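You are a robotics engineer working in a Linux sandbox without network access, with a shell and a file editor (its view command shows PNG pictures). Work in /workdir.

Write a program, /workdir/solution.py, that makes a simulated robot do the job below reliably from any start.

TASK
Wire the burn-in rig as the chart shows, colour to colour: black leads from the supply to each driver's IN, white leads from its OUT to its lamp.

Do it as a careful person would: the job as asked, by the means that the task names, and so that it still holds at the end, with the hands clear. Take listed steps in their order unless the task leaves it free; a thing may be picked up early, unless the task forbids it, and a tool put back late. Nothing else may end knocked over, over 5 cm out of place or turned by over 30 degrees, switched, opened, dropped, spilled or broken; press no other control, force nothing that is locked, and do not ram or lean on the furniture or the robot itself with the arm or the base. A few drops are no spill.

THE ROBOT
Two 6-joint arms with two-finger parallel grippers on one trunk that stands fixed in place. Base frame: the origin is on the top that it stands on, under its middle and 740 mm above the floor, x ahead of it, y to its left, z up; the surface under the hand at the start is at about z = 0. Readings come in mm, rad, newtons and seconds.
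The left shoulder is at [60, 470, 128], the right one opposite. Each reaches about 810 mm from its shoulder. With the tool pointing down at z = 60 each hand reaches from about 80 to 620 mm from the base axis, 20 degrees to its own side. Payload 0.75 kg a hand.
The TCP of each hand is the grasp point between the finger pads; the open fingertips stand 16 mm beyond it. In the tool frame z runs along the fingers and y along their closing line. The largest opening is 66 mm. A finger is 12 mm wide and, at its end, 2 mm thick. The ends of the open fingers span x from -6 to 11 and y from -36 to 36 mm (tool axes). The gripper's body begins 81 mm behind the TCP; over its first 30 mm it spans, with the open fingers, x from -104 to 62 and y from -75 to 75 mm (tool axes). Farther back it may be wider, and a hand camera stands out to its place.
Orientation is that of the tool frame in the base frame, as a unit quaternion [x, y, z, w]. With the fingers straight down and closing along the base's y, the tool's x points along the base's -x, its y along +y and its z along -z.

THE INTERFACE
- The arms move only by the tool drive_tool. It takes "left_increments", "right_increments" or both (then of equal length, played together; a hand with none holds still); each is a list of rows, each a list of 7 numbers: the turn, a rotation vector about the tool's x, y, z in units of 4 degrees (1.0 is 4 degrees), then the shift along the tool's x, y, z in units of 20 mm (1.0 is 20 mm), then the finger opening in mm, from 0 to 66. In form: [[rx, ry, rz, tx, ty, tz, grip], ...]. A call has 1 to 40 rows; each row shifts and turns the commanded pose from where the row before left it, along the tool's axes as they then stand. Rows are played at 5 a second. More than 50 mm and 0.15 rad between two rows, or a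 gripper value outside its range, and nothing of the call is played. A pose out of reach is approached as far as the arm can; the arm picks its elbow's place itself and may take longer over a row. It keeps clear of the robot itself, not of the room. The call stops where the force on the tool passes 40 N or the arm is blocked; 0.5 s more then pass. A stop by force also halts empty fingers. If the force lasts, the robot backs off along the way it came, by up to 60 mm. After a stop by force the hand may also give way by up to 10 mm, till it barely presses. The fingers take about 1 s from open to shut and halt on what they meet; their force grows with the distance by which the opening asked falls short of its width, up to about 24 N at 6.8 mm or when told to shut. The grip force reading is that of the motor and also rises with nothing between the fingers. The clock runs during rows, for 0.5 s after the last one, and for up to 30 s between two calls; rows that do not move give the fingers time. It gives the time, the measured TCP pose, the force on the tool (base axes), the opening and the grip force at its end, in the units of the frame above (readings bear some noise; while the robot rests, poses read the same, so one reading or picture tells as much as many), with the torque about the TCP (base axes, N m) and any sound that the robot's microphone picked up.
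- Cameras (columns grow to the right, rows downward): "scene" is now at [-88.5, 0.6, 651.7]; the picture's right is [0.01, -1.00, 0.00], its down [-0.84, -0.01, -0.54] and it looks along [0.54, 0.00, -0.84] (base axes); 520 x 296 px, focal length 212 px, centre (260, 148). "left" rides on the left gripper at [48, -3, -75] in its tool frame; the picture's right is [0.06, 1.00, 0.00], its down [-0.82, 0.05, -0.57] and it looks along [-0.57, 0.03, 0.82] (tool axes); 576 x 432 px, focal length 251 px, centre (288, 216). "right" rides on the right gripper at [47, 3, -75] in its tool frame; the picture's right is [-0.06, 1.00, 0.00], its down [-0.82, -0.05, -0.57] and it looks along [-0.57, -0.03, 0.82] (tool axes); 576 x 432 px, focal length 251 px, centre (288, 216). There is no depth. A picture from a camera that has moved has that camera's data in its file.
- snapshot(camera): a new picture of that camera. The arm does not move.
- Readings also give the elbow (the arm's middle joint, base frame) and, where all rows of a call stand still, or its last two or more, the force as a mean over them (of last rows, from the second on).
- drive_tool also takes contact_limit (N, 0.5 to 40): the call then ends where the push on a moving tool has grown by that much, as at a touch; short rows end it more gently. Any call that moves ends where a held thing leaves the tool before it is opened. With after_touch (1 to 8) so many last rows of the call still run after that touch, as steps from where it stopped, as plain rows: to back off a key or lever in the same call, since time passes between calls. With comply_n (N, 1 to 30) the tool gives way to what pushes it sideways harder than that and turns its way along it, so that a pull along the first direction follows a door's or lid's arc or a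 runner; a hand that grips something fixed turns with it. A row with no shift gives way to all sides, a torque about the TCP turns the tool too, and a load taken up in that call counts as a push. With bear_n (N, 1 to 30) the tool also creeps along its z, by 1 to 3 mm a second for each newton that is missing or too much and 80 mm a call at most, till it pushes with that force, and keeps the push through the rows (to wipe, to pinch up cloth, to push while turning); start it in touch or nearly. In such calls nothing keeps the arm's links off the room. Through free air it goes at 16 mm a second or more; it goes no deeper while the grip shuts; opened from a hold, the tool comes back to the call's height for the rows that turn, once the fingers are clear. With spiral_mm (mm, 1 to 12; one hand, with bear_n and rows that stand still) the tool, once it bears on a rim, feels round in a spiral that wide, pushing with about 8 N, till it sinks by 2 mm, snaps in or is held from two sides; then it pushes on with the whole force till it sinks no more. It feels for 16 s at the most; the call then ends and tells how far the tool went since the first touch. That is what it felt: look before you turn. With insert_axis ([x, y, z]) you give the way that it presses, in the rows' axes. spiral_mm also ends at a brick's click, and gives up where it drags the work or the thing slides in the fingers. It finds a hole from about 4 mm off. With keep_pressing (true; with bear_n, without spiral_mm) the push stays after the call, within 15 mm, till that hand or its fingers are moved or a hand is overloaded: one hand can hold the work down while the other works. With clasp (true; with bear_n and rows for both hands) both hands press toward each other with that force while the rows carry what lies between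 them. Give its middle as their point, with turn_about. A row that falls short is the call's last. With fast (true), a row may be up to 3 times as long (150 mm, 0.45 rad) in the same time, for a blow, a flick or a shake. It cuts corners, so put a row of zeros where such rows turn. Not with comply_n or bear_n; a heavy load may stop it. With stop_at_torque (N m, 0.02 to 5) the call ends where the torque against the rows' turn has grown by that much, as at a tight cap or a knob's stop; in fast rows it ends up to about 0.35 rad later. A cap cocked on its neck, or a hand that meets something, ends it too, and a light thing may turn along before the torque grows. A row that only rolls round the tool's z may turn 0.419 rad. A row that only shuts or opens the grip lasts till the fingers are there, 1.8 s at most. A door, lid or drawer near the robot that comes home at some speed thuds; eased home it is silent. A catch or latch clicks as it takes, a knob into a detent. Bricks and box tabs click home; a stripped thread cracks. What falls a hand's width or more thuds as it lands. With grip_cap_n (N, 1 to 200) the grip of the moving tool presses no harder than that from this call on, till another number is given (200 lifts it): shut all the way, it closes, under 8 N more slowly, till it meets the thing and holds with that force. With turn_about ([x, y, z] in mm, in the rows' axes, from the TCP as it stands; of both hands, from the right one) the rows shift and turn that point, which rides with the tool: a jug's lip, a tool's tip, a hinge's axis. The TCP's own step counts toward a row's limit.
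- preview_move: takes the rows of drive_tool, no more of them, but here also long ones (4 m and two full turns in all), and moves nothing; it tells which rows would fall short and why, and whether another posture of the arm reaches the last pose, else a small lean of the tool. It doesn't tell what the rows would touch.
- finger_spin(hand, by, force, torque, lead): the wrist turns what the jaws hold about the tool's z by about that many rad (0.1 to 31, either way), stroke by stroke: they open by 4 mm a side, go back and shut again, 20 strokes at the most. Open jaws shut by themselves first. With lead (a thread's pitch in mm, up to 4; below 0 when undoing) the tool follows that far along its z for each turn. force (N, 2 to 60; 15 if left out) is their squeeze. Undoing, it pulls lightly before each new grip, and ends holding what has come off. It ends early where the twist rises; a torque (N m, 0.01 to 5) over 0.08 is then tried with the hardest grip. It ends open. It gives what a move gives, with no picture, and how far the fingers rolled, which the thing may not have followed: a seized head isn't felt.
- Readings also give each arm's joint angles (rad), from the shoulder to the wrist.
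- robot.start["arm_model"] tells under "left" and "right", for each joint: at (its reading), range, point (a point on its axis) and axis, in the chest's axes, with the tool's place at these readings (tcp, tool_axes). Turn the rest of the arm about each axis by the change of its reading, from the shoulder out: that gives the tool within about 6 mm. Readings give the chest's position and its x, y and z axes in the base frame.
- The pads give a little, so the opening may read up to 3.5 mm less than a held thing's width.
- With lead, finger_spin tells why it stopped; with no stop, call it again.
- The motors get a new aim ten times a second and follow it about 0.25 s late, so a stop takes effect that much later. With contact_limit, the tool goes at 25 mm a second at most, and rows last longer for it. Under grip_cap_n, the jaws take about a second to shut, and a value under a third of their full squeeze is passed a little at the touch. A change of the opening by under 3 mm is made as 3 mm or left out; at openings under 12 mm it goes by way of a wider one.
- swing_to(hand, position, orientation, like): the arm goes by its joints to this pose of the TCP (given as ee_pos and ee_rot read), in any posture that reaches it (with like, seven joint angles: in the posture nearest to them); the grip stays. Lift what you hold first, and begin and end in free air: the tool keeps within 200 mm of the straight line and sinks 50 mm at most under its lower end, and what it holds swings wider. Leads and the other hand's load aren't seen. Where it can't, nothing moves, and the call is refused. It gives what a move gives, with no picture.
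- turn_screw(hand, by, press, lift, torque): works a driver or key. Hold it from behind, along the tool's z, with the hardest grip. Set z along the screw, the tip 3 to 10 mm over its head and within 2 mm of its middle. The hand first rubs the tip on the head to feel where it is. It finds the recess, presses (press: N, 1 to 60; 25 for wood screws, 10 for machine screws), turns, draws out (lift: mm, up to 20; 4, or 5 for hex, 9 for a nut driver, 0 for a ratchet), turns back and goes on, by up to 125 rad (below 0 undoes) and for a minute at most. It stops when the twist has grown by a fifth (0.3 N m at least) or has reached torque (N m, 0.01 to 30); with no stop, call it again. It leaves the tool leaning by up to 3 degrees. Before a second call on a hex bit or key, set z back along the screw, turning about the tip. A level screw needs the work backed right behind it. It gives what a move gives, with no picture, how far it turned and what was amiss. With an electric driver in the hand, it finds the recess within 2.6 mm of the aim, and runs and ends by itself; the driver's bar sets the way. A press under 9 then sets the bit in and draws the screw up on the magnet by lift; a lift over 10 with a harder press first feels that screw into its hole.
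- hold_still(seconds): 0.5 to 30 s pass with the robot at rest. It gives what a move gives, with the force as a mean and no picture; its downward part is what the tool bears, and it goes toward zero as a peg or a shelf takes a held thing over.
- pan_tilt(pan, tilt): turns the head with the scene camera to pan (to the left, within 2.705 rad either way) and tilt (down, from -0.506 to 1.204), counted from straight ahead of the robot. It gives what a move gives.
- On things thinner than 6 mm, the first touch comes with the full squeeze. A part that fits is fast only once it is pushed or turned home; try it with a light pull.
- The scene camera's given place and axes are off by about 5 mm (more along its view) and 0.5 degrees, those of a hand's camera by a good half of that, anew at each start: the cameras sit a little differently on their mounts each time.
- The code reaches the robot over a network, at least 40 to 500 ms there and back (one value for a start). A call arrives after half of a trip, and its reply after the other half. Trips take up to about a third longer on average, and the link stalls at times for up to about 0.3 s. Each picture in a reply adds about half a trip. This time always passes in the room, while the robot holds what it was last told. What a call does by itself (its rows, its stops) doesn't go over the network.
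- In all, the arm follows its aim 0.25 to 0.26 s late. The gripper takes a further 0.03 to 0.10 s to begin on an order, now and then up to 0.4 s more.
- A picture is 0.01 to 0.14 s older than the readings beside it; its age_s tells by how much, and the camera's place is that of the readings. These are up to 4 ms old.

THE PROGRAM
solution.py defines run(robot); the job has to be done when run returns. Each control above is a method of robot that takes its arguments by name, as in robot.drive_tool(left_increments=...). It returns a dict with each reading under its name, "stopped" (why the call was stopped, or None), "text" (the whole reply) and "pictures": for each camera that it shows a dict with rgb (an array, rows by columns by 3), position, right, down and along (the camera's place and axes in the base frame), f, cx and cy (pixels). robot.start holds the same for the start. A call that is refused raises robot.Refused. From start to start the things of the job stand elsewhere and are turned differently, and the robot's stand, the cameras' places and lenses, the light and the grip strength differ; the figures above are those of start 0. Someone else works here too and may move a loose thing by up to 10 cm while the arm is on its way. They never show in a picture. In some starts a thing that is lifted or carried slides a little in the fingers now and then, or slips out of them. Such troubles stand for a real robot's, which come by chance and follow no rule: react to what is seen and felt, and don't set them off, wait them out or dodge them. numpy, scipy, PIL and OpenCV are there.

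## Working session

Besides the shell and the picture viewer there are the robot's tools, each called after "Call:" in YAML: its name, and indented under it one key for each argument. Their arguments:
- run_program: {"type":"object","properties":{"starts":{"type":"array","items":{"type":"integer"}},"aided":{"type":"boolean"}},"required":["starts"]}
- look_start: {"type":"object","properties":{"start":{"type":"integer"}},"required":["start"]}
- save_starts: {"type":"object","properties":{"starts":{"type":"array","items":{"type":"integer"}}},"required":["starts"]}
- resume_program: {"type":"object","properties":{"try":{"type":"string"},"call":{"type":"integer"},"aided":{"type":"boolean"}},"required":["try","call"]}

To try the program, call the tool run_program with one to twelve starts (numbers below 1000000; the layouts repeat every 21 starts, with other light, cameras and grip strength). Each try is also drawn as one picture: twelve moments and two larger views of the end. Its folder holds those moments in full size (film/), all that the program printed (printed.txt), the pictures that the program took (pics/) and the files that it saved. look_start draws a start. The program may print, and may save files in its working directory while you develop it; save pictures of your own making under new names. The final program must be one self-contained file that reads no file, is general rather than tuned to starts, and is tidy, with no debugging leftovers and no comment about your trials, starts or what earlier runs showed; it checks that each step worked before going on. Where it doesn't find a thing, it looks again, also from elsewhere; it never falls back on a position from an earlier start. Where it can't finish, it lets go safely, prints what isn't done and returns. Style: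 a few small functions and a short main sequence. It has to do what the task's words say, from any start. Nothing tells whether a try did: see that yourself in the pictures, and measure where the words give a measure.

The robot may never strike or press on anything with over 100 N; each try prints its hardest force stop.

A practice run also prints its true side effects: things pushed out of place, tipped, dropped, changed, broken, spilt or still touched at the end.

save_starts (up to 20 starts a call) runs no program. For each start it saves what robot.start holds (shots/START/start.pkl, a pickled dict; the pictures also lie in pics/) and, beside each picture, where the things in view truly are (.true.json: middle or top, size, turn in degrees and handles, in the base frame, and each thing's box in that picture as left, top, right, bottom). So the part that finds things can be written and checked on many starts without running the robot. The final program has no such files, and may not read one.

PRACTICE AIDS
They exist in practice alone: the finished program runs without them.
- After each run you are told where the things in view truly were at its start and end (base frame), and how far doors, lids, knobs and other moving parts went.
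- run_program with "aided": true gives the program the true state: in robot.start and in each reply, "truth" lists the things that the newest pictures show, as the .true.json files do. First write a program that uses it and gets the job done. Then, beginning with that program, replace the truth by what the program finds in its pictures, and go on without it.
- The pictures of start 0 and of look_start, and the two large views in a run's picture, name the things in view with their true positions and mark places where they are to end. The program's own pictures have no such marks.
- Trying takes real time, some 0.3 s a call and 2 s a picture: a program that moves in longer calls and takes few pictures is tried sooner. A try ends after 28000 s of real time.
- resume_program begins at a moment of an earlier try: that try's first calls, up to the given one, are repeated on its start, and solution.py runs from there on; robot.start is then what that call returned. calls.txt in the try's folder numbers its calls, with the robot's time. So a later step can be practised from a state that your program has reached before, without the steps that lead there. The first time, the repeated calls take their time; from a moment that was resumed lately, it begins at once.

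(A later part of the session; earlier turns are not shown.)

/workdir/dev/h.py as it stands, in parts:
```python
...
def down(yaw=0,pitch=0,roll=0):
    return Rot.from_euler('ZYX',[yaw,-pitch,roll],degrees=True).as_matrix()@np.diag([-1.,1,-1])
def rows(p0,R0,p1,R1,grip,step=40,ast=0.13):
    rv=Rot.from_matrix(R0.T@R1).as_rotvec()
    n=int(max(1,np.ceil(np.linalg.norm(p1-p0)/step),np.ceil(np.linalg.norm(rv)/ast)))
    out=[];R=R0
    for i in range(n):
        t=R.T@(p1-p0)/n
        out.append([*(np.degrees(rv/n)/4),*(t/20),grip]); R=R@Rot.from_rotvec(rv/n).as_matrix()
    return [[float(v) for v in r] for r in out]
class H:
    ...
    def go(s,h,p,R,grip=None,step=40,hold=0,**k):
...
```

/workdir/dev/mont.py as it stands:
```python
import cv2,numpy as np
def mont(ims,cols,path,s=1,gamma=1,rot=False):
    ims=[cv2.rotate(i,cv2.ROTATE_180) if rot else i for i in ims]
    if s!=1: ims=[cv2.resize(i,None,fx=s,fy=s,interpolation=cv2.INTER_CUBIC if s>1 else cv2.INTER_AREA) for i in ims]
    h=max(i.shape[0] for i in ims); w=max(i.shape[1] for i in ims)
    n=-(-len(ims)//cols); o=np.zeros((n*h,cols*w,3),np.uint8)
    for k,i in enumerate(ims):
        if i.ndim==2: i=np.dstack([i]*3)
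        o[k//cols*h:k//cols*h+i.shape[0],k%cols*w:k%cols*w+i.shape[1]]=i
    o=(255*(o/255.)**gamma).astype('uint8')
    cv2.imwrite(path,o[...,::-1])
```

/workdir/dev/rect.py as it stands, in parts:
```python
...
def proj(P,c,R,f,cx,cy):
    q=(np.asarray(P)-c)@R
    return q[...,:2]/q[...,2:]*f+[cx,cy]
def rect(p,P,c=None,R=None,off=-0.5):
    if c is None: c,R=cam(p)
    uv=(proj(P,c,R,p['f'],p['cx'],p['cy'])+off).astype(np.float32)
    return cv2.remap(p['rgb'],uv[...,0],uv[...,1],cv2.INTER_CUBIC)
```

View /workdir/dev/a.png

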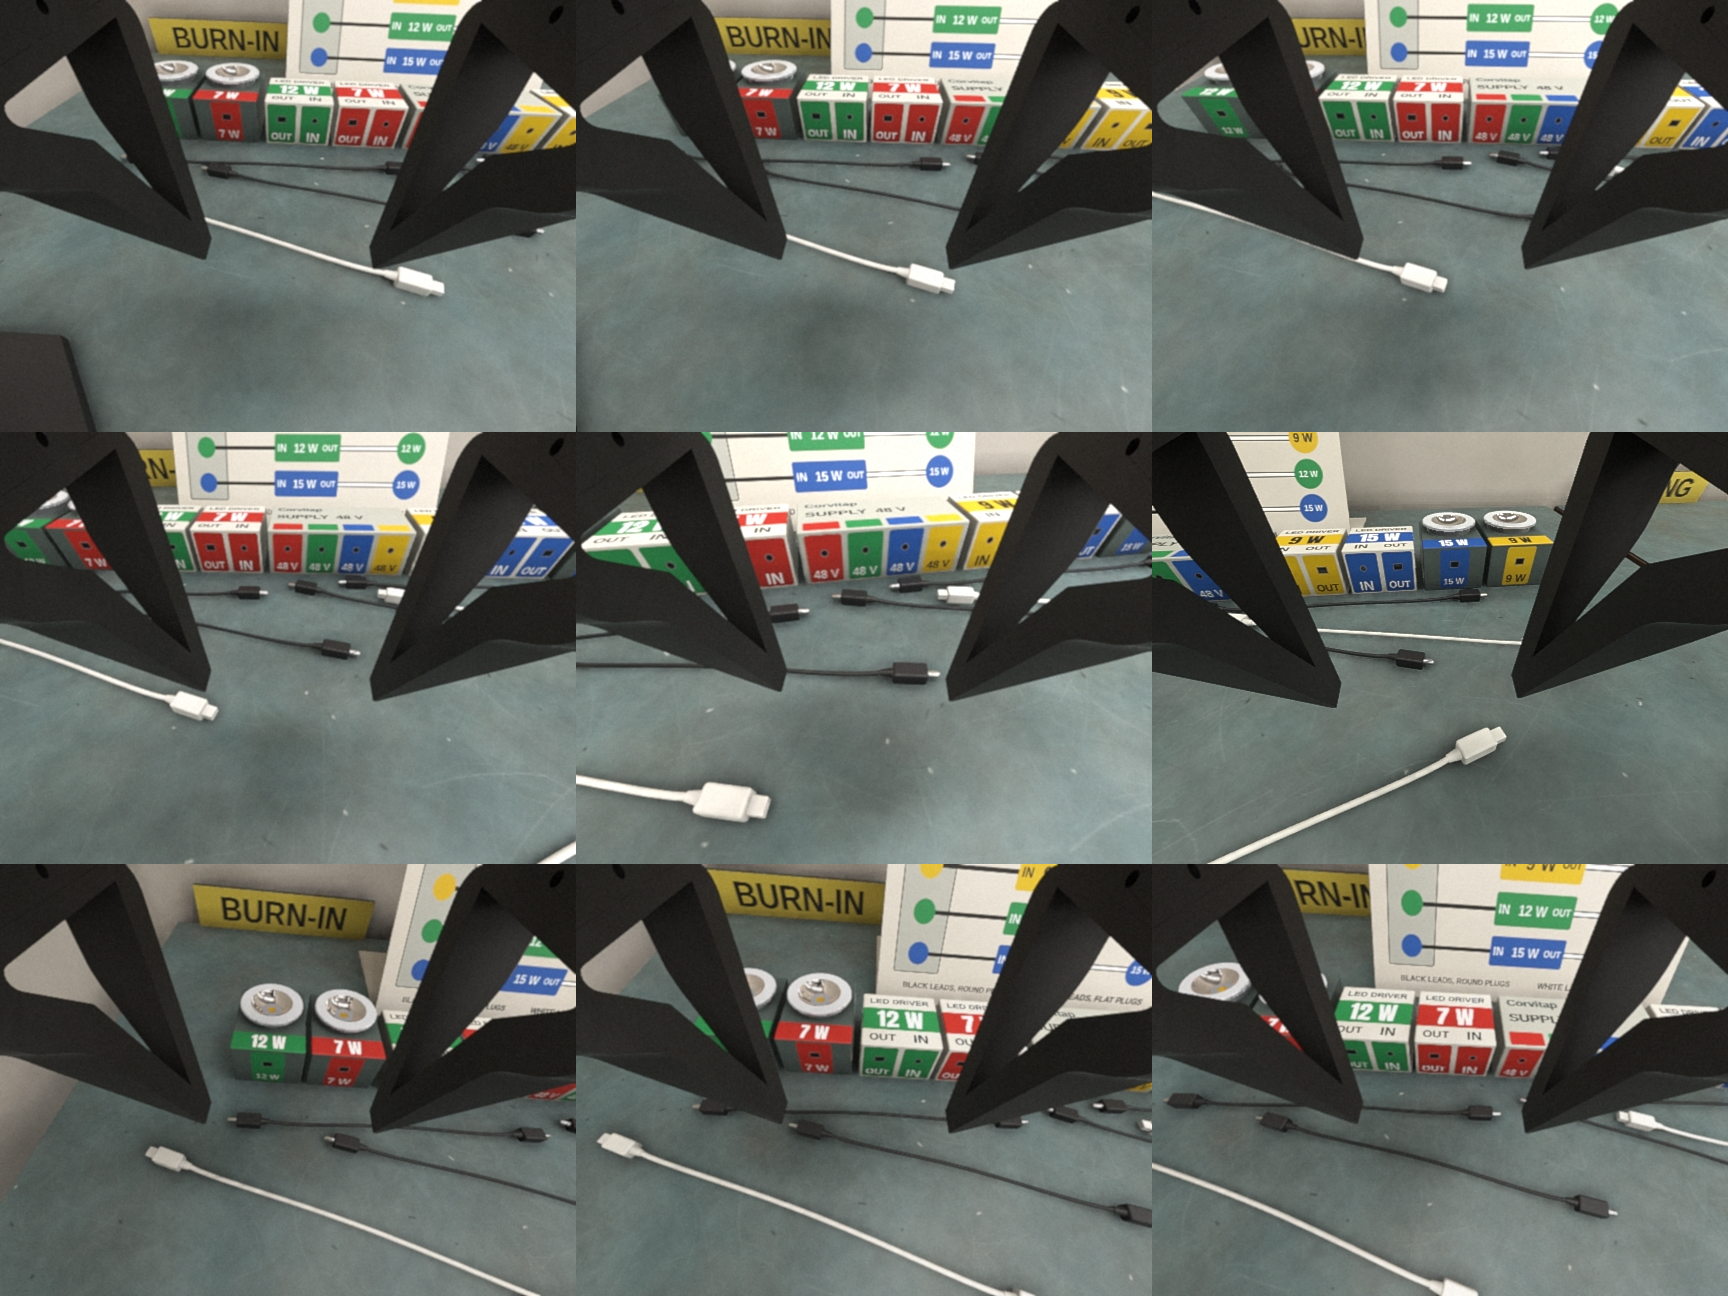

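```bash
cd /workdir; python3 -c "
import sys; sys.path.insert(0,'dev')
from mont import *; from rect import *; import pickle
L=pickle.load(open('runs/005_start0/log.pkl','rb'))['log']
for l in L[1:]:
    h=l['cam']; print(l['tag'],h,l['cmd'][h][0],l['read'][h+'_ee_pos'],l['read']['stopped'],l['read']['time']) if np.abs(l['cmd'][h][0]-l['read'][h+'_ee_pos']).max()>9 else 0
ims=[]
for s in range(3):
    p=pickle.load(open(f'runs/005_start{s}/log.pkl','rb'))['log'][0]['pic']
    Y,Z=np.meshgrid(np.arange(520,-400,-.5),np.arange(100,-30,-.5))
    im=rect(p,np.dstack([Y*0+432,Y,Z])).copy()
    for y in range(-400,520,50): cv2.line(im,(int((520-y)*2),240),(int((520-y)*2),260),(255,0,255),1); cv2.putText(im,str(y),(int((520-y)*2),250),0,0.4,(255,255,0))
    for z in (0,50): cv2.line(im,(0,int((100-z)*2)),(100,int((100-z)*2)),(255,0,255),1);cv2.line(im,(1740,int((100-z)*2)),(1840,int((100-z)*2)),(255,0,255),1)
    ims.append(im)
mont(ims,1,'dev/a.png')
"
```

```text
yaw left [330. 160.  90.] [329.7, 162.3, 79.0] None 43.2
yaw left [330.  40.  90.] [330.9, 43.9, 72.9] None 57.0
yaw left [330.  90.  90.] [329.5, 88.4, 79.5] None 59.8
mid left [320. -20.  70.] [321.3, -19.0, 53.1] None 66.4
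yaw left [330. -60.  90.] [359.2, -37.2, 70.1] None 70.5
yaw left [330. -10.  90.] [366.3, 10.3, 50.7] None 73.2
far left [180.  50. 120.] [235.9, 100.9, 89.8] None 75.6
mid right [320. -80.  70.] [322.1, -79.3, 79.8] None 110.7
mid right [320.  40.  70.] [315.4, 31.5, 49.9] None 124.8
yaw right [330.   0.  90.] [320.9, -8.2, 72.9] None 128.7
far right [180. -40. 120.] [172.4, -46.8, 105.8] None 133.9
side right [280. -20. 130.] [270.6, -25.2, 124.4] None 145.9
side left [280. 120. 120.] [347.1, 150.5, 101.6] None 145.9
side right [280. -20. 130.] [270.6, -25.6, 124.1] None 150.2
side right [280. -20. 130.] [270.5, -25.8, 123.9] None 152.8
```

View /workdir/dev/a.png

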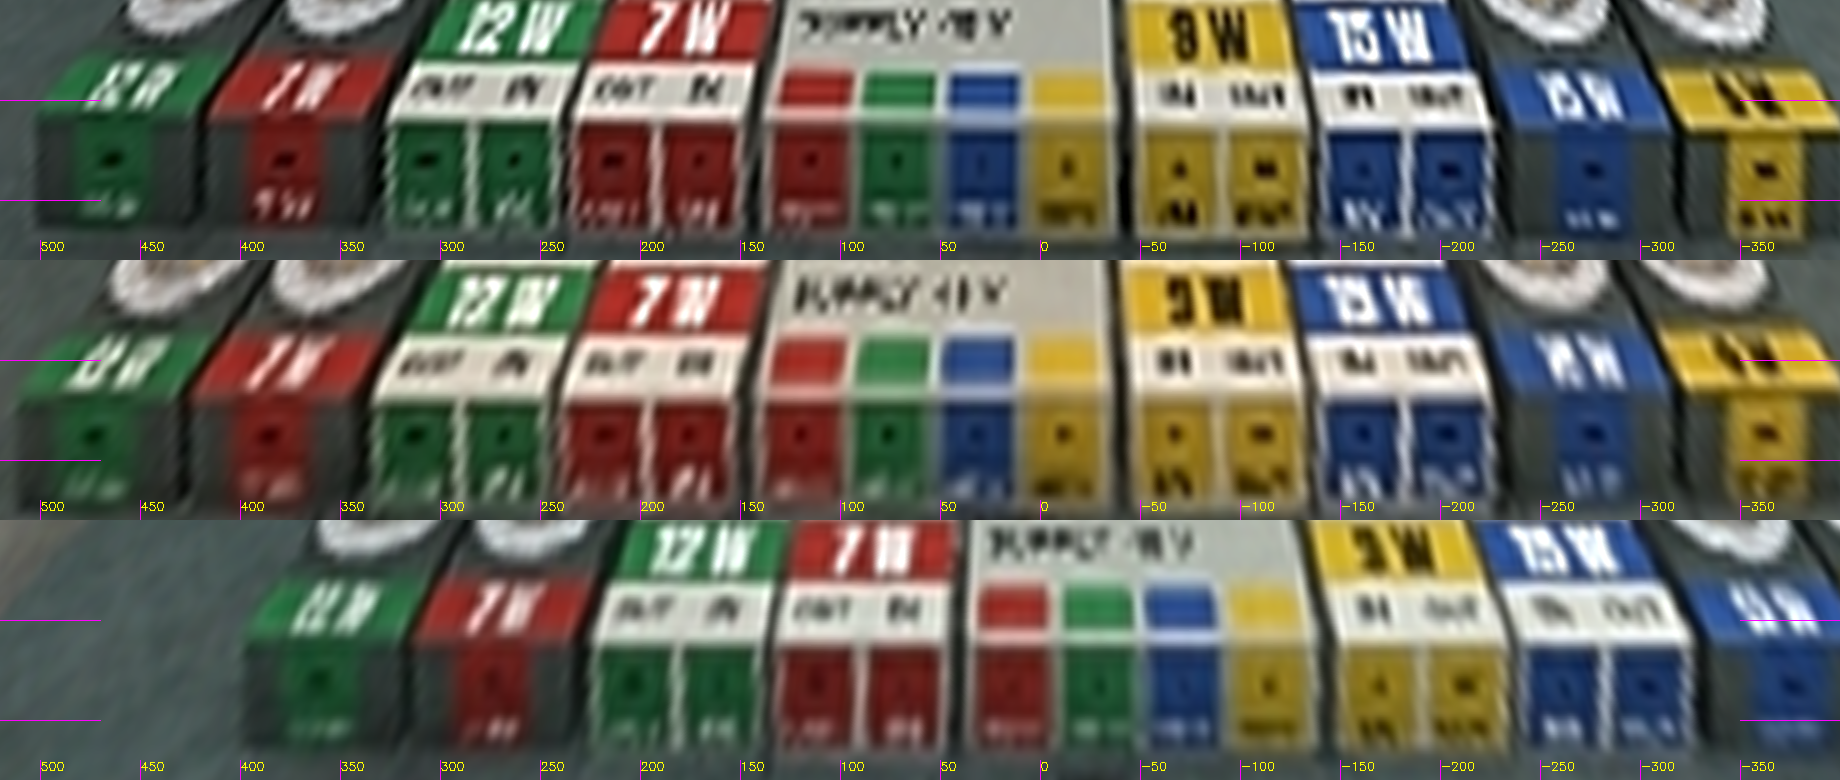

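```bash
cd /workdir; cat > dev/ba0.py <<'E'
import sys; sys.path.insert(0,'/workdir/dev')
from mont import *; from rect import *; import pickle
from scipy.spatial.transform import Rotation as Rot
from scipy.optimize import least_squares
np.set_printoptions(precision=2,suppress=True,linewidth=160)
HUE={'r':0,'y':48,'g':140,'b':220}
def masks(rgb):
    hsv=cv2.cvtColor(cv2.GaussianBlur(rgb,(0,0),0.7).astype(np.float32)/255,cv2.COLOR_RGB2HSV)
    return {k:((np.abs((hsv[...,0]-h+180)%360-180)<20)&(hsv[...,1]>0.42)&(hsv[...,2]>0.14)).astype(np.uint8) for k,h in HUE.items()}
def holes(rgb):
    out=[]; v=rgb.max(2).astype(float)
    for k,m in masks(rgb).items():
        cs,hi=cv2.findContours(m,cv2.RETR_CCOMP,cv2.CHAIN_APPROX_NONE)
        for c,h in zip(cs,hi[0] if hi is not None else []):
            if h[3]<0: continue
            a=cv2.contourArea(c)
            if a<12 or a>900 or a<0.9*cv2.contourArea(cv2.convexHull(c)): continue
            mm=np.zeros_like(m); cv2.drawContours(mm,[c],-1,1,-1)
            ring=cv2.dilate(mm,np.ones((5,5)))-mm
            bg=np.median(v[ring>0]); w=np.clip(bg*0.8-v,0,None)*mm
            if v[mm>0].min()>0.6*bg: continue
            yy,xx=np.nonzero(w); ww=w[yy,xx]
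            out.append((k,np.array([xx@ww,yy@ww])/ww.sum()+0.5,a))
    return out
YS=np.array([414,330,255,212,163,120,64.5,21.5]); YS=np.r_[YS,-YS[::-1]]
COL='grggrrrgbyyybbby'
if __name__=='__main__':
  obs=[]
  for s,y0 in ((0,50),(1,52),(2,-52)):
    L=pickle.load(open(f'runs/005_start{s}/log.pkl','rb'))['log']
    P=np.c_[np.full(16,420),YS+y0,np.full(16,32)]
    for i,l in enumerate(L[1:],1):
        if l['tag'] in('closed','side'): continue
        p=l['pic']; c,R=cam(p); H=holes(p['rgb'])
        best=[]
        for k,uv,a in H:
          for j in range(16):
            if COL[j]!=k: continue
            d=R@np.r_[(uv-[288,216])/p['f'],1]; d/=np.linalg.norm(d); e=P[j]-c; e/=np.linalg.norm(e)
            if d@e<np.cos(0.2): continue
            R2=Rot.from_rotvec(np.cross(d,e)).as_matrix()@R
            U=proj(P,c,R2,p['f'],288,216); m=[]
            for jj in range(16):
                ds=[(np.linalg.norm(u-U[jj]),n) for n,(kk,u,_) in enumerate(H) if kk==COL[jj]]
                if ds and min(ds)[0]<9: m.append((jj,H[min(ds)[1]][1]))
            sc=len(m)-3*np.arccos(d@e)
            if not best or sc>best[0]: best=(sc,m)
        if best and len(best[1])>=2: obs.append((s,i,l,best[1]))
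        print(s,i,l['tag'],len(H),[j for j,_ in best[1]] if best else 0) if s==0 else 0
  pickle.dump(obs,open('dev/obs0.pkl','wb'))
E
python3 dev/ba0.py | paste - - - 
```

```text
0 1 high 4 [0]	0 2 mid 6 [0, 1]	0 4 yaw 3 [0, 1]
0 5 yaw 5 [0, 1]	0 6 far 4 [1, 2, 3, 4]	0 7 high 6 [2, 3]
0 8 mid 7 [1, 2, 3]	0 10 yaw 3 [1, 2, 3]	0 11 yaw 4 [0, 2, 3, 4]
0 12 far 4 [1, 2, 3, 4]	0 13 high 4 [3]	0 14 mid 5 [3, 4, 5]
0 16 yaw 4 [2, 3, 4, 5]	0 17 yaw 4 [4, 5, 6, 7]	0 18 far 6 [0, 2, 3, 4, 7, 8]
0 19 high 1 [7]	0 20 mid 4 [6, 7, 8]	0 22 yaw 4 [5, 6, 7, 8]
0 23 yaw 5 [6, 7, 8, 9]	0 24 far 7 [0, 1, 4, 5, 7, 8, 13]	0 25 high 3 [7]
0 26 mid 7 [8, 9, 10, 12]	0 28 yaw 5 [6, 8, 9, 10]	0 29 yaw 8 [9, 10, 11, 12]
0 30 far 5 [3, 5, 6, 7, 8]	0 31 high 2 [14, 15]	0 32 mid 7 [14, 15]
0 34 yaw 3 [14, 15]	0 35 yaw 3 [15]	0 36 far 6 [8, 11, 12, 13, 14, 15]
0 37 high 4 [12]	0 38 mid 8 [12, 13, 14]	0 40 yaw 6 [11, 12, 13, 14]
0 41 yaw 5 [13, 14, 15]	0 42 far 5 [11, 12, 13, 14]	0 43 high 3 [11, 12]
0 44 mid 7 [9, 10, 11]	0 46 yaw 4 [9, 10, 11]	0 47 yaw 5 [10, 11, 12, 13]
0 48 far 5 [8, 11, 12, 13]	0 49 high 2 [7]	0 50 mid 4 [7, 8, 9]
0 52 yaw 5 [6, 7, 8, 9]	0 53 yaw 6 [7, 8, 9, 10, 11]	0 54 far 8 [4, 7, 8, 11, 12, 13, 15]
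```

```bash
cd /workdir; cat > dev/kin.py <<'E'
import numpy as np
from scipy.spatial.transform import Rotation as Rot
def screws(model,q,chest=np.array([0,0,128.])):
    R=np.eye(3); t=np.zeros(3); out=[]
    for a,p,q0,qi in zip(model['axis'],model['point'],model['at'],q):
        a=np.array(a,float)
        if not a.any(): continue
        a/=np.linalg.norm(a)
        out.append((R@a,R@np.array(p)+t+chest))
        Ri=Rot.from_rotvec(a*(qi-q0)).as_matrix()
        t=t+R@(np.array(p)-Ri@p); R=R@Ri
    return out, R@np.array(model['tcp'])+t+chest, R@np.array(model['tool_axes']).T
def perturb(sc,dq):
    R=np.eye(3); t=np.zeros(3)
    for (a,p),d in zip(sc,dq):
        Ri=Rot.from_rotvec(a*d).as_matrix(); t=t+R@(p-Ri@p); R=R@Ri
    return R,t
E
cat > dev/ba1.py <<'E'
from ba0 import *; from kin import *
obs=pickle.load(open('/workdir/dev/obs0.pkl','rb'))
starts={s:pickle.load(open(f'/workdir/runs/005_start{s}/log.pkl','rb'))['start'] for s in range(3)}
D=[]
for s,i,l,m in obs:
    h=l['cam']; sc,tp,tR=screws(starts[s]['arm_model'][h],l['read'][h+'_joint angles'])
    if i%9==0 and s==0: print(tp-l['read'][h+'_ee_pos'])
    D.append((s,i,h,sc,cam(l['pic']),m,l))
def structure(x,s):
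    ys=np.r_[x[:8],-x[:8][::-1]]; z=x[8]; X,Y,a=x[9+3*s:12+3*s]
    return np.c_[X-np.sin(a)*ys,Y+np.cos(a)*ys,np.full(16,z)]
def posefor(x,d):
    s,i,h,sc,(c,R),m,l=d; o=18+(2*s+(h=='right'))*12
    Rp,tp=perturb(sc,x[o:o+6]); 
    return Rp@(c+R@x[o+6:o+9])+tp, Rp@R@Rot.from_rotvec(x[o+9:o+12]).as_matrix()
def res(x):
    r=[]
    for d in D:
        c,R=posefor(x,d); P=structure(x,d[0])
        r+= list((proj(P[[j for j,_ in d[5]]],c,R,250.8,288,216)-np.array([u for _,u in d[5]])).ravel())
    pr=(x[18:].reshape(6,12)/np.r_[[.03]*6,[3]*3,[.006]*3]).ravel()
    return np.r_[r,pr*2]
x0=np.r_[YS[:8],32,420,50,0,420,52,0,420,-52,0,np.zeros(72)]
o=least_squares(res,x0,loss='soft_l1',f_scale=2,x_scale='jac',max_nfev=30); x=o.x
print(x[:9],x[9:18]); print(x[18:].reshape(6,12)*np.r_[[57.3]*6,1,1,1,[57.3]*3]); r=o.fun[:-72]; print(np.median(np.abs(r)),np.percentile(np.abs(r),[75,90,97]))
pickle.dump([(d[0],d[1],posefor(x,d)) for d in D]+[x],open('/workdir/dev/ba1.pkl','wb'))
E
cd dev; time python3 ba1.py
```

```text
[0.24 0.03 0.03]
[-0.41 -0.04  0.08]
[ 0.29 -0.17  0.3 ]
[402.94 318.97 249.09 207.08 159.08 117.05  63.03  21.    34.65] [418.53  47.62   0.   421.43  49.78   0.   423.32 -47.02   0.  ]
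[[-1.04 -0.19  0.14  3.19  0.21 -3.16  0.77 -1.13 -1.56 -0.05  0.07  0.12]
 [ 0.39  0.61  0.03 -1.38 -0.16  3.94 -4.61  1.21  4.08  0.05 -0.19 -0.  ]
 [-0.71 -0.13  0.2   1.84 -0.28 -2.15  1.58 -0.08 -3.74 -0.21  0.07  0.1 ]
 [ 1.07  0.84 -0.38 -2.57 -0.86  0.35  0.19 -1.17  0.03  0.02 -0.03 -0.  ]
 [ 0.19 -0.02 -0.02 -1.45 -0.5  -0.15 -1.9  -1.88  5.44  0.1  -0.02  0.01]
 [ 0.7   0.27  0.36 -0.72 -2.81  0.03  3.05  0.98 -5.16 -0.1  -0.11 -0.1 ]]
0.13687096275997135 [0.23 0.36 0.46]
real	0m34.495s
user	0m36.421s
sys	0m0.204s
```

```bash
cd /workdir/dev; cat > t.py <<'E'
from ba0 import *
B=pickle.load(open('ba1.pkl','rb')); x=B[-1]
L=pickle.load(open('/workdir/runs/005_start0/log.pkl','rb'))['log']
X,Y0,a=x[9:12]; print(a,x[14],x[17])
ims=[]
for i,yc in ((8,290),(14,190),(20,70),(32,-360),(44,-140)):
    c,R=[b[2] for b in B[:-1] if b[0]==0 and b[1]==i][0]
    Y,Z=np.meshgrid(np.arange(yc+90,yc-90,-.125),np.arange(64,-4,-.125))
    im=rect(L[i]['pic'],np.dstack([X-a*Y,Y+Y0,Z]),c,R).copy()
    im=(255*(im/255.)**0.7).astype('uint8')
    for y in range(yc-90,yc+90,10): u=int((yc+90-y)*8); cv2.line(im,(u,0),(u,10),(255,0,255),1); cv2.putText(im,str(y),(u,22),0,0.4,(255,0,255))
    for z in range(0,61,5):
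        for u in (0,700,1420): cv2.line(im,(u,(64-z)*8),(u+14,(64-z)*8),(255,0,255),1); cv2.putText(im,str(z),(u,(64-z)*8),0,0.35,(0,255,255))
    ims.append(im)
mont(ims[:3],1,'a.png')
E
python3 t.py
```

```text
0.0003266714639661503 0.0027878193952014783 0.004944052551173585
```

View /workdir/dev/a.png

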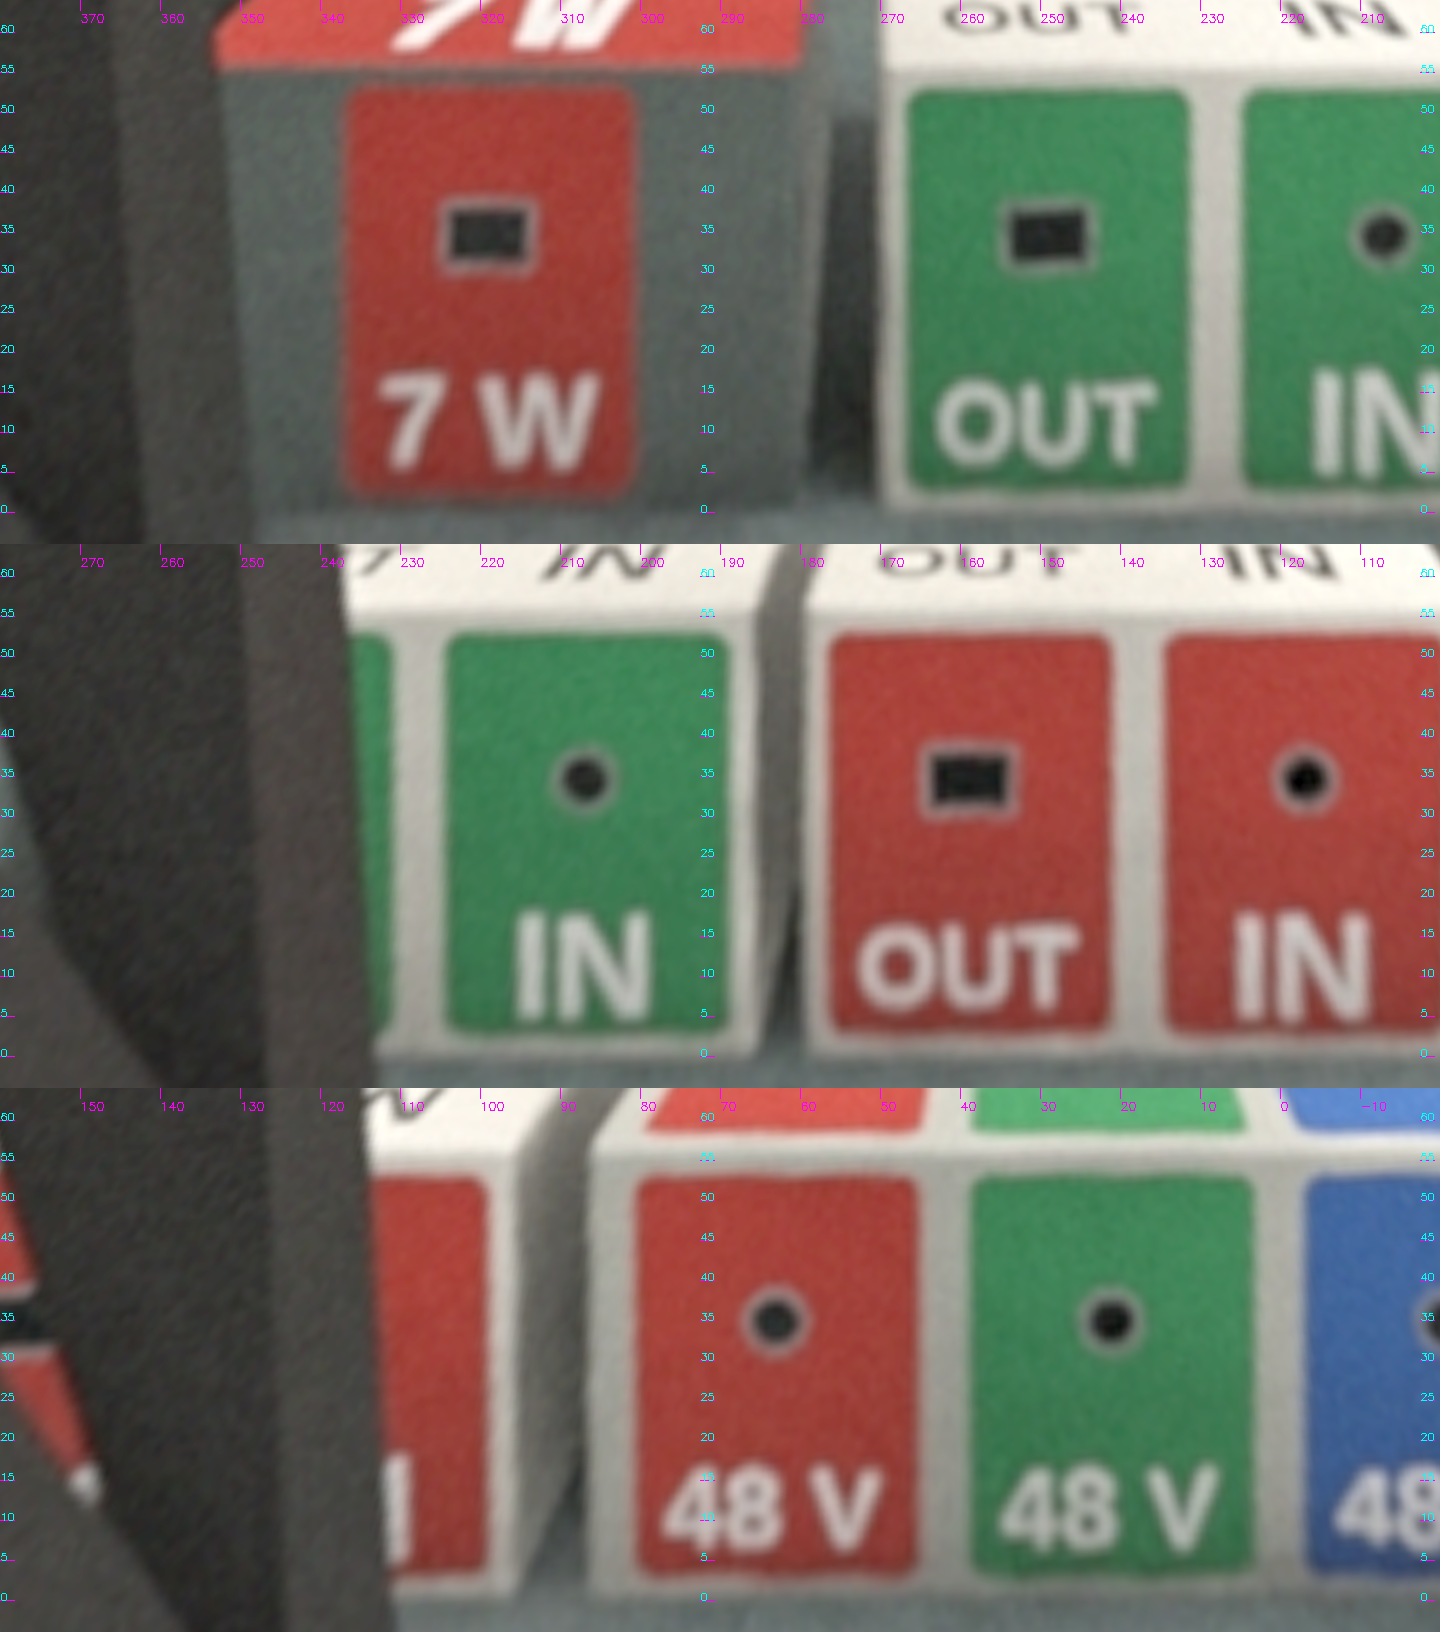

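```bash
cd /workdir; cat >> dev/kin.py <<'E'
def jac(sc,p): return np.array([np.r_[np.cross(a,p-o),a] for a,o in sc]).T
def ik(model,q,p,R):
    q=np.array(q,float); idx=[0,1,3,4,5,6]
    for _ in range(30):
        sc,p0,R0=screws(model,q)
        e=np.r_[p-p0,Rot.from_matrix(R@R0.T).as_rotvec()]
        d=np.linalg.solve(jac(sc,p0),e); q[idx]+=d*min(1,0.3/np.abs(d).max())
        if np.abs(d).max()<1e-6: break
    return q
E
cat > solution.py <<'E'
import sys; sys.path.insert(0,'/workdir/dev')
from h import *; from kin import *
def run(robot):
    s=H(robot); s.quiet=True; M=robot.start['arm_model']['left']; out=[]
    s.go('right',[250,-420,300],down())
    r=s.go('left',[370,150,100],down(),hold=2)
    q0=ik(M,r['left_joint angles'],*s.cmd['left'])
    def goq(q,tag,**k):
        _,p,R=screws(M,q); r=s.go('left',p,Rot.from_matrix(R).as_matrix(),**k); out.append((tag,q.copy(),r))
    for j in (0,1,3,4,5,6):
        for a in [0.4*k for k in list(range(1,7))+list(range(5,-7,-1))+list(range(-5,1))]:
            q=q0.copy(); q[j]+=np.radians(a); goq(q,j)
    rng=np.random.default_rng(0)
    for k in range(12):
        q=q0+np.radians(rng.uniform(-5,5,7))*[1,1,0,1,1,1,1]
        goq(q,'move',step=40 if k<6 else 8); goq(q,'hold',hold=4)
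        rw=[]; p0,R0=s.cmd['left']
        for n,a in enumerate((1.6,-1.3,1.0,-0.75,0.5,-0.3,0.15,0)):
            _,p,R=screws(M,q+np.radians(a)*np.array([1,1,0,1,1,1,1])); R=Rot.from_matrix(R).as_matrix()
            rw+=rows(p0,R0,p,R,66)+[[0,0,0,0,0,0,66]]*(k%2); p0,R0=p,R
        out.append(('dither%d'%(k%2),q,robot.drive_tool(left_increments=rw)))
    pickle.dump((M,out),open('log.pkl','wb'))
E
```

```text
(no output)
```

Call:
run_program:
  starts: [0,3]

```text
start 0: the program ran to its end; ended at 216 s after 182 calls; force stops 0; side effects: none; picture: runs/006_start0/film.png
truly, at the start (base frame, mm): black lead middle [369.0, 313.0, 3.0]; round plug middle [366.0, 469.0, 6.0], turned 0.0 degrees; round plug middle [368.0, 156.0, 6.0], turned -180.0 degrees; black lead middle [337.0, -60.0, 3.0]; round plug middle [381.0, 89.0, 6.0], turned -17.0 degrees; round plug middle [289.0, -209.0, 6.0], turned 163.0 degrees; black lead middle [315.0, 214.0, 3.0]; round plug middle [347.0, 367.0, 6.0], turned -12.0 degrees; round plug middle [281.0, 61.0, 6.0], turned 168.0 degrees; black lead middle [395.0, -129.0, 3.0]; round plug middle [394.0, 27.0, 6.0], turned 0.0 degrees; round plug middle [393.0, -285.0, 6.0], turned 180.0 degrees; white lead middle [80.0, 152.0, 3.0]; flat plug middle [39.0, 333.0, 6.0], turned 12.0 degrees; flat plug middle [115.0, -31.0, 6.0], turned -167.0 degrees; white lead middle [142.0, -76.0, 4.0]
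truly, at the end (base frame, mm): black lead middle [369.0, 313.0, 3.0]; round plug middle [366.0, 469.0, 6.0], turned 0.0 degrees; round plug middle [368.0, 156.0, 6.0], turned -180.0 degrees; black lead middle [337.0, -60.0, 3.0]; round plug middle [381.0, 89.0, 6.0], turned -17.0 degrees; round plug middle [289.0, -209.0, 6.0], turned 163.0 degrees; black lead middle [315.0, 214.0, 3.0]; round plug middle [347.0, 367.0, 6.0], turned -12.0 degrees; round plug middle [281.0, 61.0, 6.0], turned 168.0 degrees; black lead middle [395.0, -129.0, 3.0]; round plug middle [394.0, 27.0, 6.0], turned 0.0 degrees; round plug middle [393.0, -285.0, 6.0], turned 180.0 degrees; white lead middle [80.0, 152.0, 3.0]; flat plug middle [39.0, 333.0, 6.0], turned 12.0 degrees; flat plug middle [115.0, -31.0, 6.0], turned -167.0 degrees; white lead middle [142.0, -76.0, 4.0]

start 3: the program ran to its end; ended at 196 s after 182 calls; force stops 0; side effects: none; picture: runs/006_start3/film.png
truly, at the start (base frame, mm): black lead middle [331.0, 177.0, 3.0]; round plug middle [282.0, 326.0, 6.0], turned 18.0 degrees; round plug middle [378.0, 28.0, 6.0], turned -162.0 degrees; black lead middle [371.0, -197.0, 3.0]; round plug middle [360.0, -41.0, 6.0], turned 4.0 degrees; round plug middle [379.0, -353.0, 6.0], turned -176.0 degrees; black lead middle [366.0, 314.0, 4.0]; round plug middle [390.0, 467.0, 6.0], turned -3.0 degrees; round plug middle [317.0, 167.0, 6.0], turned 162.0 degrees; black lead middle [314.0, -150.0, 3.0]; round plug middle [318.0, 6.0, 6.0], turned -2.0 degrees; round plug middle [308.0, -306.0, 6.0], turned 178.0 degrees; white lead middle [176.0, 256.0, 3.0]; flat plug middle [193.0, 441.0, 6.0], turned -6.0 degrees; flat plug middle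 [155.0, 71.0, 6.0], turned 174.0 degrees; white lead middle [196.0, -128.0, 3.0]
truly, at the end (base frame, mm): black lead middle [331.0, 177.0, 3.0]; round plug middle [282.0, 326.0, 6.0], turned 18.0 degrees; round plug middle [378.0, 28.0, 6.0], turned -162.0 degrees; black lead middle [371.0, -197.0, 3.0]; round plug middle [360.0, -41.0, 6.0], turned 4.0 degrees; round plug middle [379.0, -353.0, 6.0], turned -176.0 degrees; black lead middle [366.0, 314.0, 4.0]; round plug middle [390.0, 467.0, 6.0], turned -3.0 degrees; round plug middle [317.0, 167.0, 6.0], turned 162.0 degrees; black lead middle [314.0, -150.0, 3.0]; round plug middle [318.0, 6.0, 6.0], turned -2.0 degrees; round plug middle [308.0, -306.0, 6.0], turned 178.0 degrees; white lead middle [176.0, 256.0, 3.0]; flat plug middle [193.0, 441.0, 6.0], turned -6.0 degrees; flat plug middle [155.0, 71.0, 6.0], turned 174.0 degrees; white lead middle [196.0, -128.0, 3.0]
```

```bash
cd /workdir/dev; cat > t.py <<'E'
from kin import *; import pickle
np.set_printoptions(precision=2,suppress=True,linewidth=200)
for s in (0,3):
  M,out=pickle.load(open(f'/workdir/runs/006_start{s}/log.pkl','rb'))
  idx=[0,1,3,4,5,6]
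  for j in idx:
    o=[x for x in out if x[0]==j]
    print('j',j,np.degrees([x[2]['left_joint angles'][j]-x[1][j] for x in o]))
    tau=[(jac(*screws(M,x[2]['left_joint angles'])[:2]).T@np.r_[np.array(x[2]['left_wrist_force'])/1000,x[2]['left_ft_torque']])[idx.index(j)] for x in o]
    if s==0: print('tau',np.array(tau))
  for x in out:
    if isinstance(x[0],str) and (s==0 or x[0][0]=='d'): print(x[0],np.degrees(np.array(x[2]['left_joint angles'])-x[1])[idx],np.array(x[2]['left_ee_pos'])-screws(M,x[1])[1])
E
python3 t.py
```

```text
j 0 [-0.18 -0.18 -0.18 -0.29 -0.29 -0.17  0.11  0.23  0.22  0.28  0.22  0.22  0.22  0.1   0.22  0.1   0.22  0.21 -0.13 -0.18 -0.18 -0.3  -0.18 -0.12]
tau [-0.43  0.07 -0.38 -0.44  0.01 -0.52  0.3  -0.13  0.5   0.37  0.14  0.35 -0.27  0.18  0.43  0.16 -0.19 -0.04 -0.4  -0.33 -0.4  -0.09 -0.31 -0.18]
j 1 [-0.67 -0.55 -0.43 -0.43 -0.72 -0.55 -0.15  0.37  0.65  1.05  1.45  1.74  1.68  1.97  1.68  1.68  1.68  1.56  1.05  0.65  0.25 -0.15 -0.55 -0.67]
tau [-0.95 -0.39 -0.09  0.22 -1.38 -1.1   0.13 -0.55  0.62  0.71  0.21  1.56  0.79  1.87  0.57  0.87  0.75  0.44 -0.11  0.13 -0.35  1.18 -0.73 -0.25]
j 3 [-0.62 -0.62 -0.67 -0.62 -0.79 -0.38  0.02  0.19  0.41  0.18  0.13  0.01  0.12  0.18  0.01  0.18  0.12  0.29 -0.17 -0.17 -0.39 -0.39 -0.28 -0.51]
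tau [-0.28 -1.34 -1.52 -1.2  -1.28 -2.03  1.97  3.33  3.15  2.7   3.05  2.82  3.4   2.9   2.5   3.11  2.68  3.25 -1.39 -1.76 -0.06  0.42 -1.5   0.61]
j 4 [-0.27 -0.44 -0.32 -0.03 -0.32 -0.26  0.14  0.25  0.25  0.25  0.14  0.13  0.19  0.25  0.25  0.25  0.19  0.24 -0.16 -0.33 -0.44 -0.44 -0.44 -0.32]
tau [-0.12 -0.02 -0.1  -0.08  0.05 -0.09  0.01  0.03  0.01  0.18  0.1   0.12 -0.    0.2   0.09  0.11  0.07 -0.   -0.17 -0.13 -0.01 -0.28 -0.1  -0.13]
j 5 [-0.27 -0.21 -0.61  0.13 -0.21 -0.38  0.19  0.53  0.19  0.53  0.19  0.53  0.13  0.41  0.12  0.41  0.01  0.29 -0.11 -0.22 -0.39 -0.39 -0.39 -0.22]
tau [-0.13 -0.22 -1.21  0.44 -0.28 -0.51  0.06  1.29  0.25  1.56  0.17  1.14  0.04  1.32  0.05  0.69 -0.7   0.42 -0.88 -0.34 -0.56 -0.28 -0.21  0.17]
j 6 [-0.35 -0.75 -0.12 -0.24 -0.64 -0.52 -0.12  0.05  0.16  0.33 -0.07 -0.07  0.16  0.33 -0.07  0.16  0.27  0.27 -0.25 -0.24 -0.36 -0.47 -0.53 -0.47]
tau [ 0.   -0.01  0.04 -0.06 -0.05 -0.02 -0.01  0.    0.03  0.08  0.05  0.02  0.01  0.04  0.04  0.04  0.04  0.02 -0.   -0.   -0.02 -0.01 -0.01 -0.03]
move [-0.17  1.35  0.32 -0.48  0.18 -0.22] [  0.67   2.9  -12.42]
hold [-0.06  1.23  0.26 -0.19  0.18 -0.22] [  0.07   2.1  -11.42]
dither0 [-0.06  0.66 -0.14  0.04  0.07  0.01] [ 0.47 -0.2  -4.62]
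move [-0.41 -0.7  -0.23  0.24 -0.18  0.13] [ 2.95 -0.26  6.06]
hold [-0.41 -0.47 -0.05  0.01 -0.3  -0.16] [2.65 0.54 3.26]
dither1 [-0.18  0.44 -0.17  0.01 -0.07  0.01] [ 1.65  0.14 -2.54]
move [-0.18  1.37  0.51 -0.33  0.27 -0.05] [ -0.75   4.55 -13.63]
hold [-0.18  1.32  0.4  -0.21  0.1  -0.05] [ -0.25   3.15 -12.13]
dither0 [-0.18  0.4   0.57  0.07 -0.42 -0.34] [-0.35  1.85 -6.53]
move [-0.03 -0.54  0.06 -0.08 -0.26 -0.64] [ 1.37 -0.16  3.93]
hold [-0.15 -0.54  0.06 -0.08 -0.15 -0.58] [1.17 0.24 3.73]
dither1 [-0.15  0.32 -0.23  0.15 -0.09 -0.06] [ 1.17 -0.56 -1.57]
move [-0.26  0.64  0.61  0.12  0.09  0.08] [-1.49  4.65 -7.84]
hold [-0.26  0.52  0.61 -0.11 -0.02  0.02] [-1.09  3.95 -7.34]
dither0 [-0.14  0.52 -0.08  0.    0.09 -0.09] [ 0.31  1.15 -3.94]
move [-0.    1.71 -0.43 -0.22  0.21  0.11] [  0.59   0.14 -10.16]
hold [-0.23  1.42 -0.03  0.07 -0.13 -0.06] [ -0.11   1.04 -10.06]
dither1 [-0.23  0.68  0.08  0.07 -0.19 -0.35] [ 0.39  1.04 -5.26]
move [-0.32  1.58  0.52  0.17 -0.13  0.02] [ -0.95   3.44 -13.75]
hold [-0.32  1.47  0.41  0.17 -0.13 -0.09] [ -0.75   2.94 -12.45]
dither0 [-0.03  0.5   0.12  0.11 -0.25 -0.21] [ 0.05  0.24 -3.55]
move [-0.24 -0.73  0.14  0.08  0.16 -0.24] [0.78 1.73 4.33]
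hold [-0.24 -0.62  0.14 -0.03  0.05 -0.24] [0.88 1.53 4.13]
dither1 [-0.13  0.59  0.14 -0.03 -0.18 -0.07] [ 0.08  1.33 -4.67]
move [ 0.09  0.49  0.48 -0.06  0.22 -0.27] [-3.09  2.24 -6.58]
hold [ 0.09  0.49  0.37 -0.06  0.22 -0.27] [-2.09  1.94 -5.68]
dither0 [-0.08  0.49 -0.04  0.12 -0.3  -0.16] [ 1.11 -0.26 -3.88]
move [-0.3   1.58 -0.19 -0.28 -0.36 -0.19] [  4.41   0.98 -11.31]
hold [-0.18  1.46 -0.08 -0.28 -0.36 -0.08] [  3.21   0.78 -11.61]
dither1 [-0.3   0.26  0.21  0.13 -0.13 -0.42] [ 1.01  1.88 -3.01]
move [-0.21 -0.64 -0.24  0.14 -0.27 -0.35] [ 3.14 -1.47  5.44]
hold [-0.21 -0.53 -0.24  0.14 -0.27 -0.35] [ 2.94 -1.07  4.64]
dither0 [-0.21  0.5   0.28  0.08 -0.27 -0.24] [ 0.04  1.63 -4.66]
move [-0.38  0.29  0.76  0.1  -0.57 -0.  ] [ 0.08  3.51 -5.84]
hold [-0.38  0.29  0.64  0.1  -0.51 -0.12] [ 0.18  3.11 -5.04]
dither1 [-0.26  0.34  0.01 -0.01 -0.17 -0.12] [ 1.58  1.41 -2.44]
j 0 [-0.29 -0.29 -0.18 -0.18 -0.18 -0.12  0.23  0.22  0.28  0.22  0.28  0.22  0.28  0.22  0.22  0.22  0.21  0.27 -0.13 -0.13 -0.13 -0.13 -0.18 -0.12]
j 1 [-0.54 -0.65 -0.31 -0.65 -0.53 -0.36  0.04  0.44  0.84  1.24  1.58  1.58  1.35  1.75  1.46  1.58  1.58  1.35  0.95  0.55  0.15 -0.25 -0.65 -0.54]
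j 3 [-0.24 -0.64 -0.23 -0.63 -0.23 -0.63 -0.12  0.28  0.28  0.17  0.28  0.68  0.16  0.39  0.79  0.56  0.56  0.5   0.1  -0.3  -0.13 -0.01 -0.3  -0.29]
j 4 [-0.15  0.08 -0.32 -0.26 -0.14 -0.03 -0.03  0.37  0.37  0.37  0.26  0.14  0.2   0.19  0.25  0.25  0.25  0.25 -0.04 -0.44 -0.21 -0.03 -0.32  0.14]
j 5 [ 0.03 -0.37 -0.48 -0.6   0.15 -0.19 -0.08  0.32  0.2   0.2   0.55  0.54  0.54  0.6   0.6   0.43  0.2   0.42 -0.21 -0.49  0.2  -0.2  -0.49  0.14]
j 6 [-0.24 -0.35 -0.35 -0.52 -0.35 -0.63 -0.23  0.17  0.05  0.05  0.28  0.34 -0.12  0.16  0.45 -0.24  0.16  0.33 -0.07 -0.47 -0.76 -0.13 -0.47 -0.47]
dither0 [-0.06  0.56  0.24  0.04  0.08 -0.1 ] [-0.54  1.2  -6.32]
dither1 [-0.07  0.34  0.21  0.01 -0.17 -0.16] [-0.63  1.15 -3.44]
dither0 [-0.01  0.7  -0.02  0.08 -0.    0.07] [-0.04  0.25 -5.33]
dither1 [-0.15  0.33  0.16  0.21  0.16 -0.18] [-0.73  1.64 -2.77]
dither0 [-0.15  0.48  0.07  0.01 -0.3  -0.09] [ 0.72  0.75 -4.34]
dither1 [-0.   -0.11 -0.05  0.3   0.12  0.11] [-0.5  -0.66  0.65]
dither0 [-0.26  0.16  0.56  0.   -0.11 -0.09] [-0.84  3.04 -4.05]
dither1 [-0.36  0.37 -0.28  0.2   0.18 -0.12] [ 1.39  1.03 -1.78]
dither0 [-0.09  0.39  0.17  0.23 -0.28 -0.16] [-0.09  0.24 -4.08]
dither1 [-0.3   0.16  0.02  0.13 -0.06 -0.3 ] [ 1.61  1.38 -1.61]
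dither0 [-0.27  0.29  0.14  0.08 -0.14 -0.24] [ 0.64  1.73 -2.86]
dither1 [-0.26  0.36 -0.29  0.11  0.02 -0.  ] [ 1.98 -0.09 -0.94]
```

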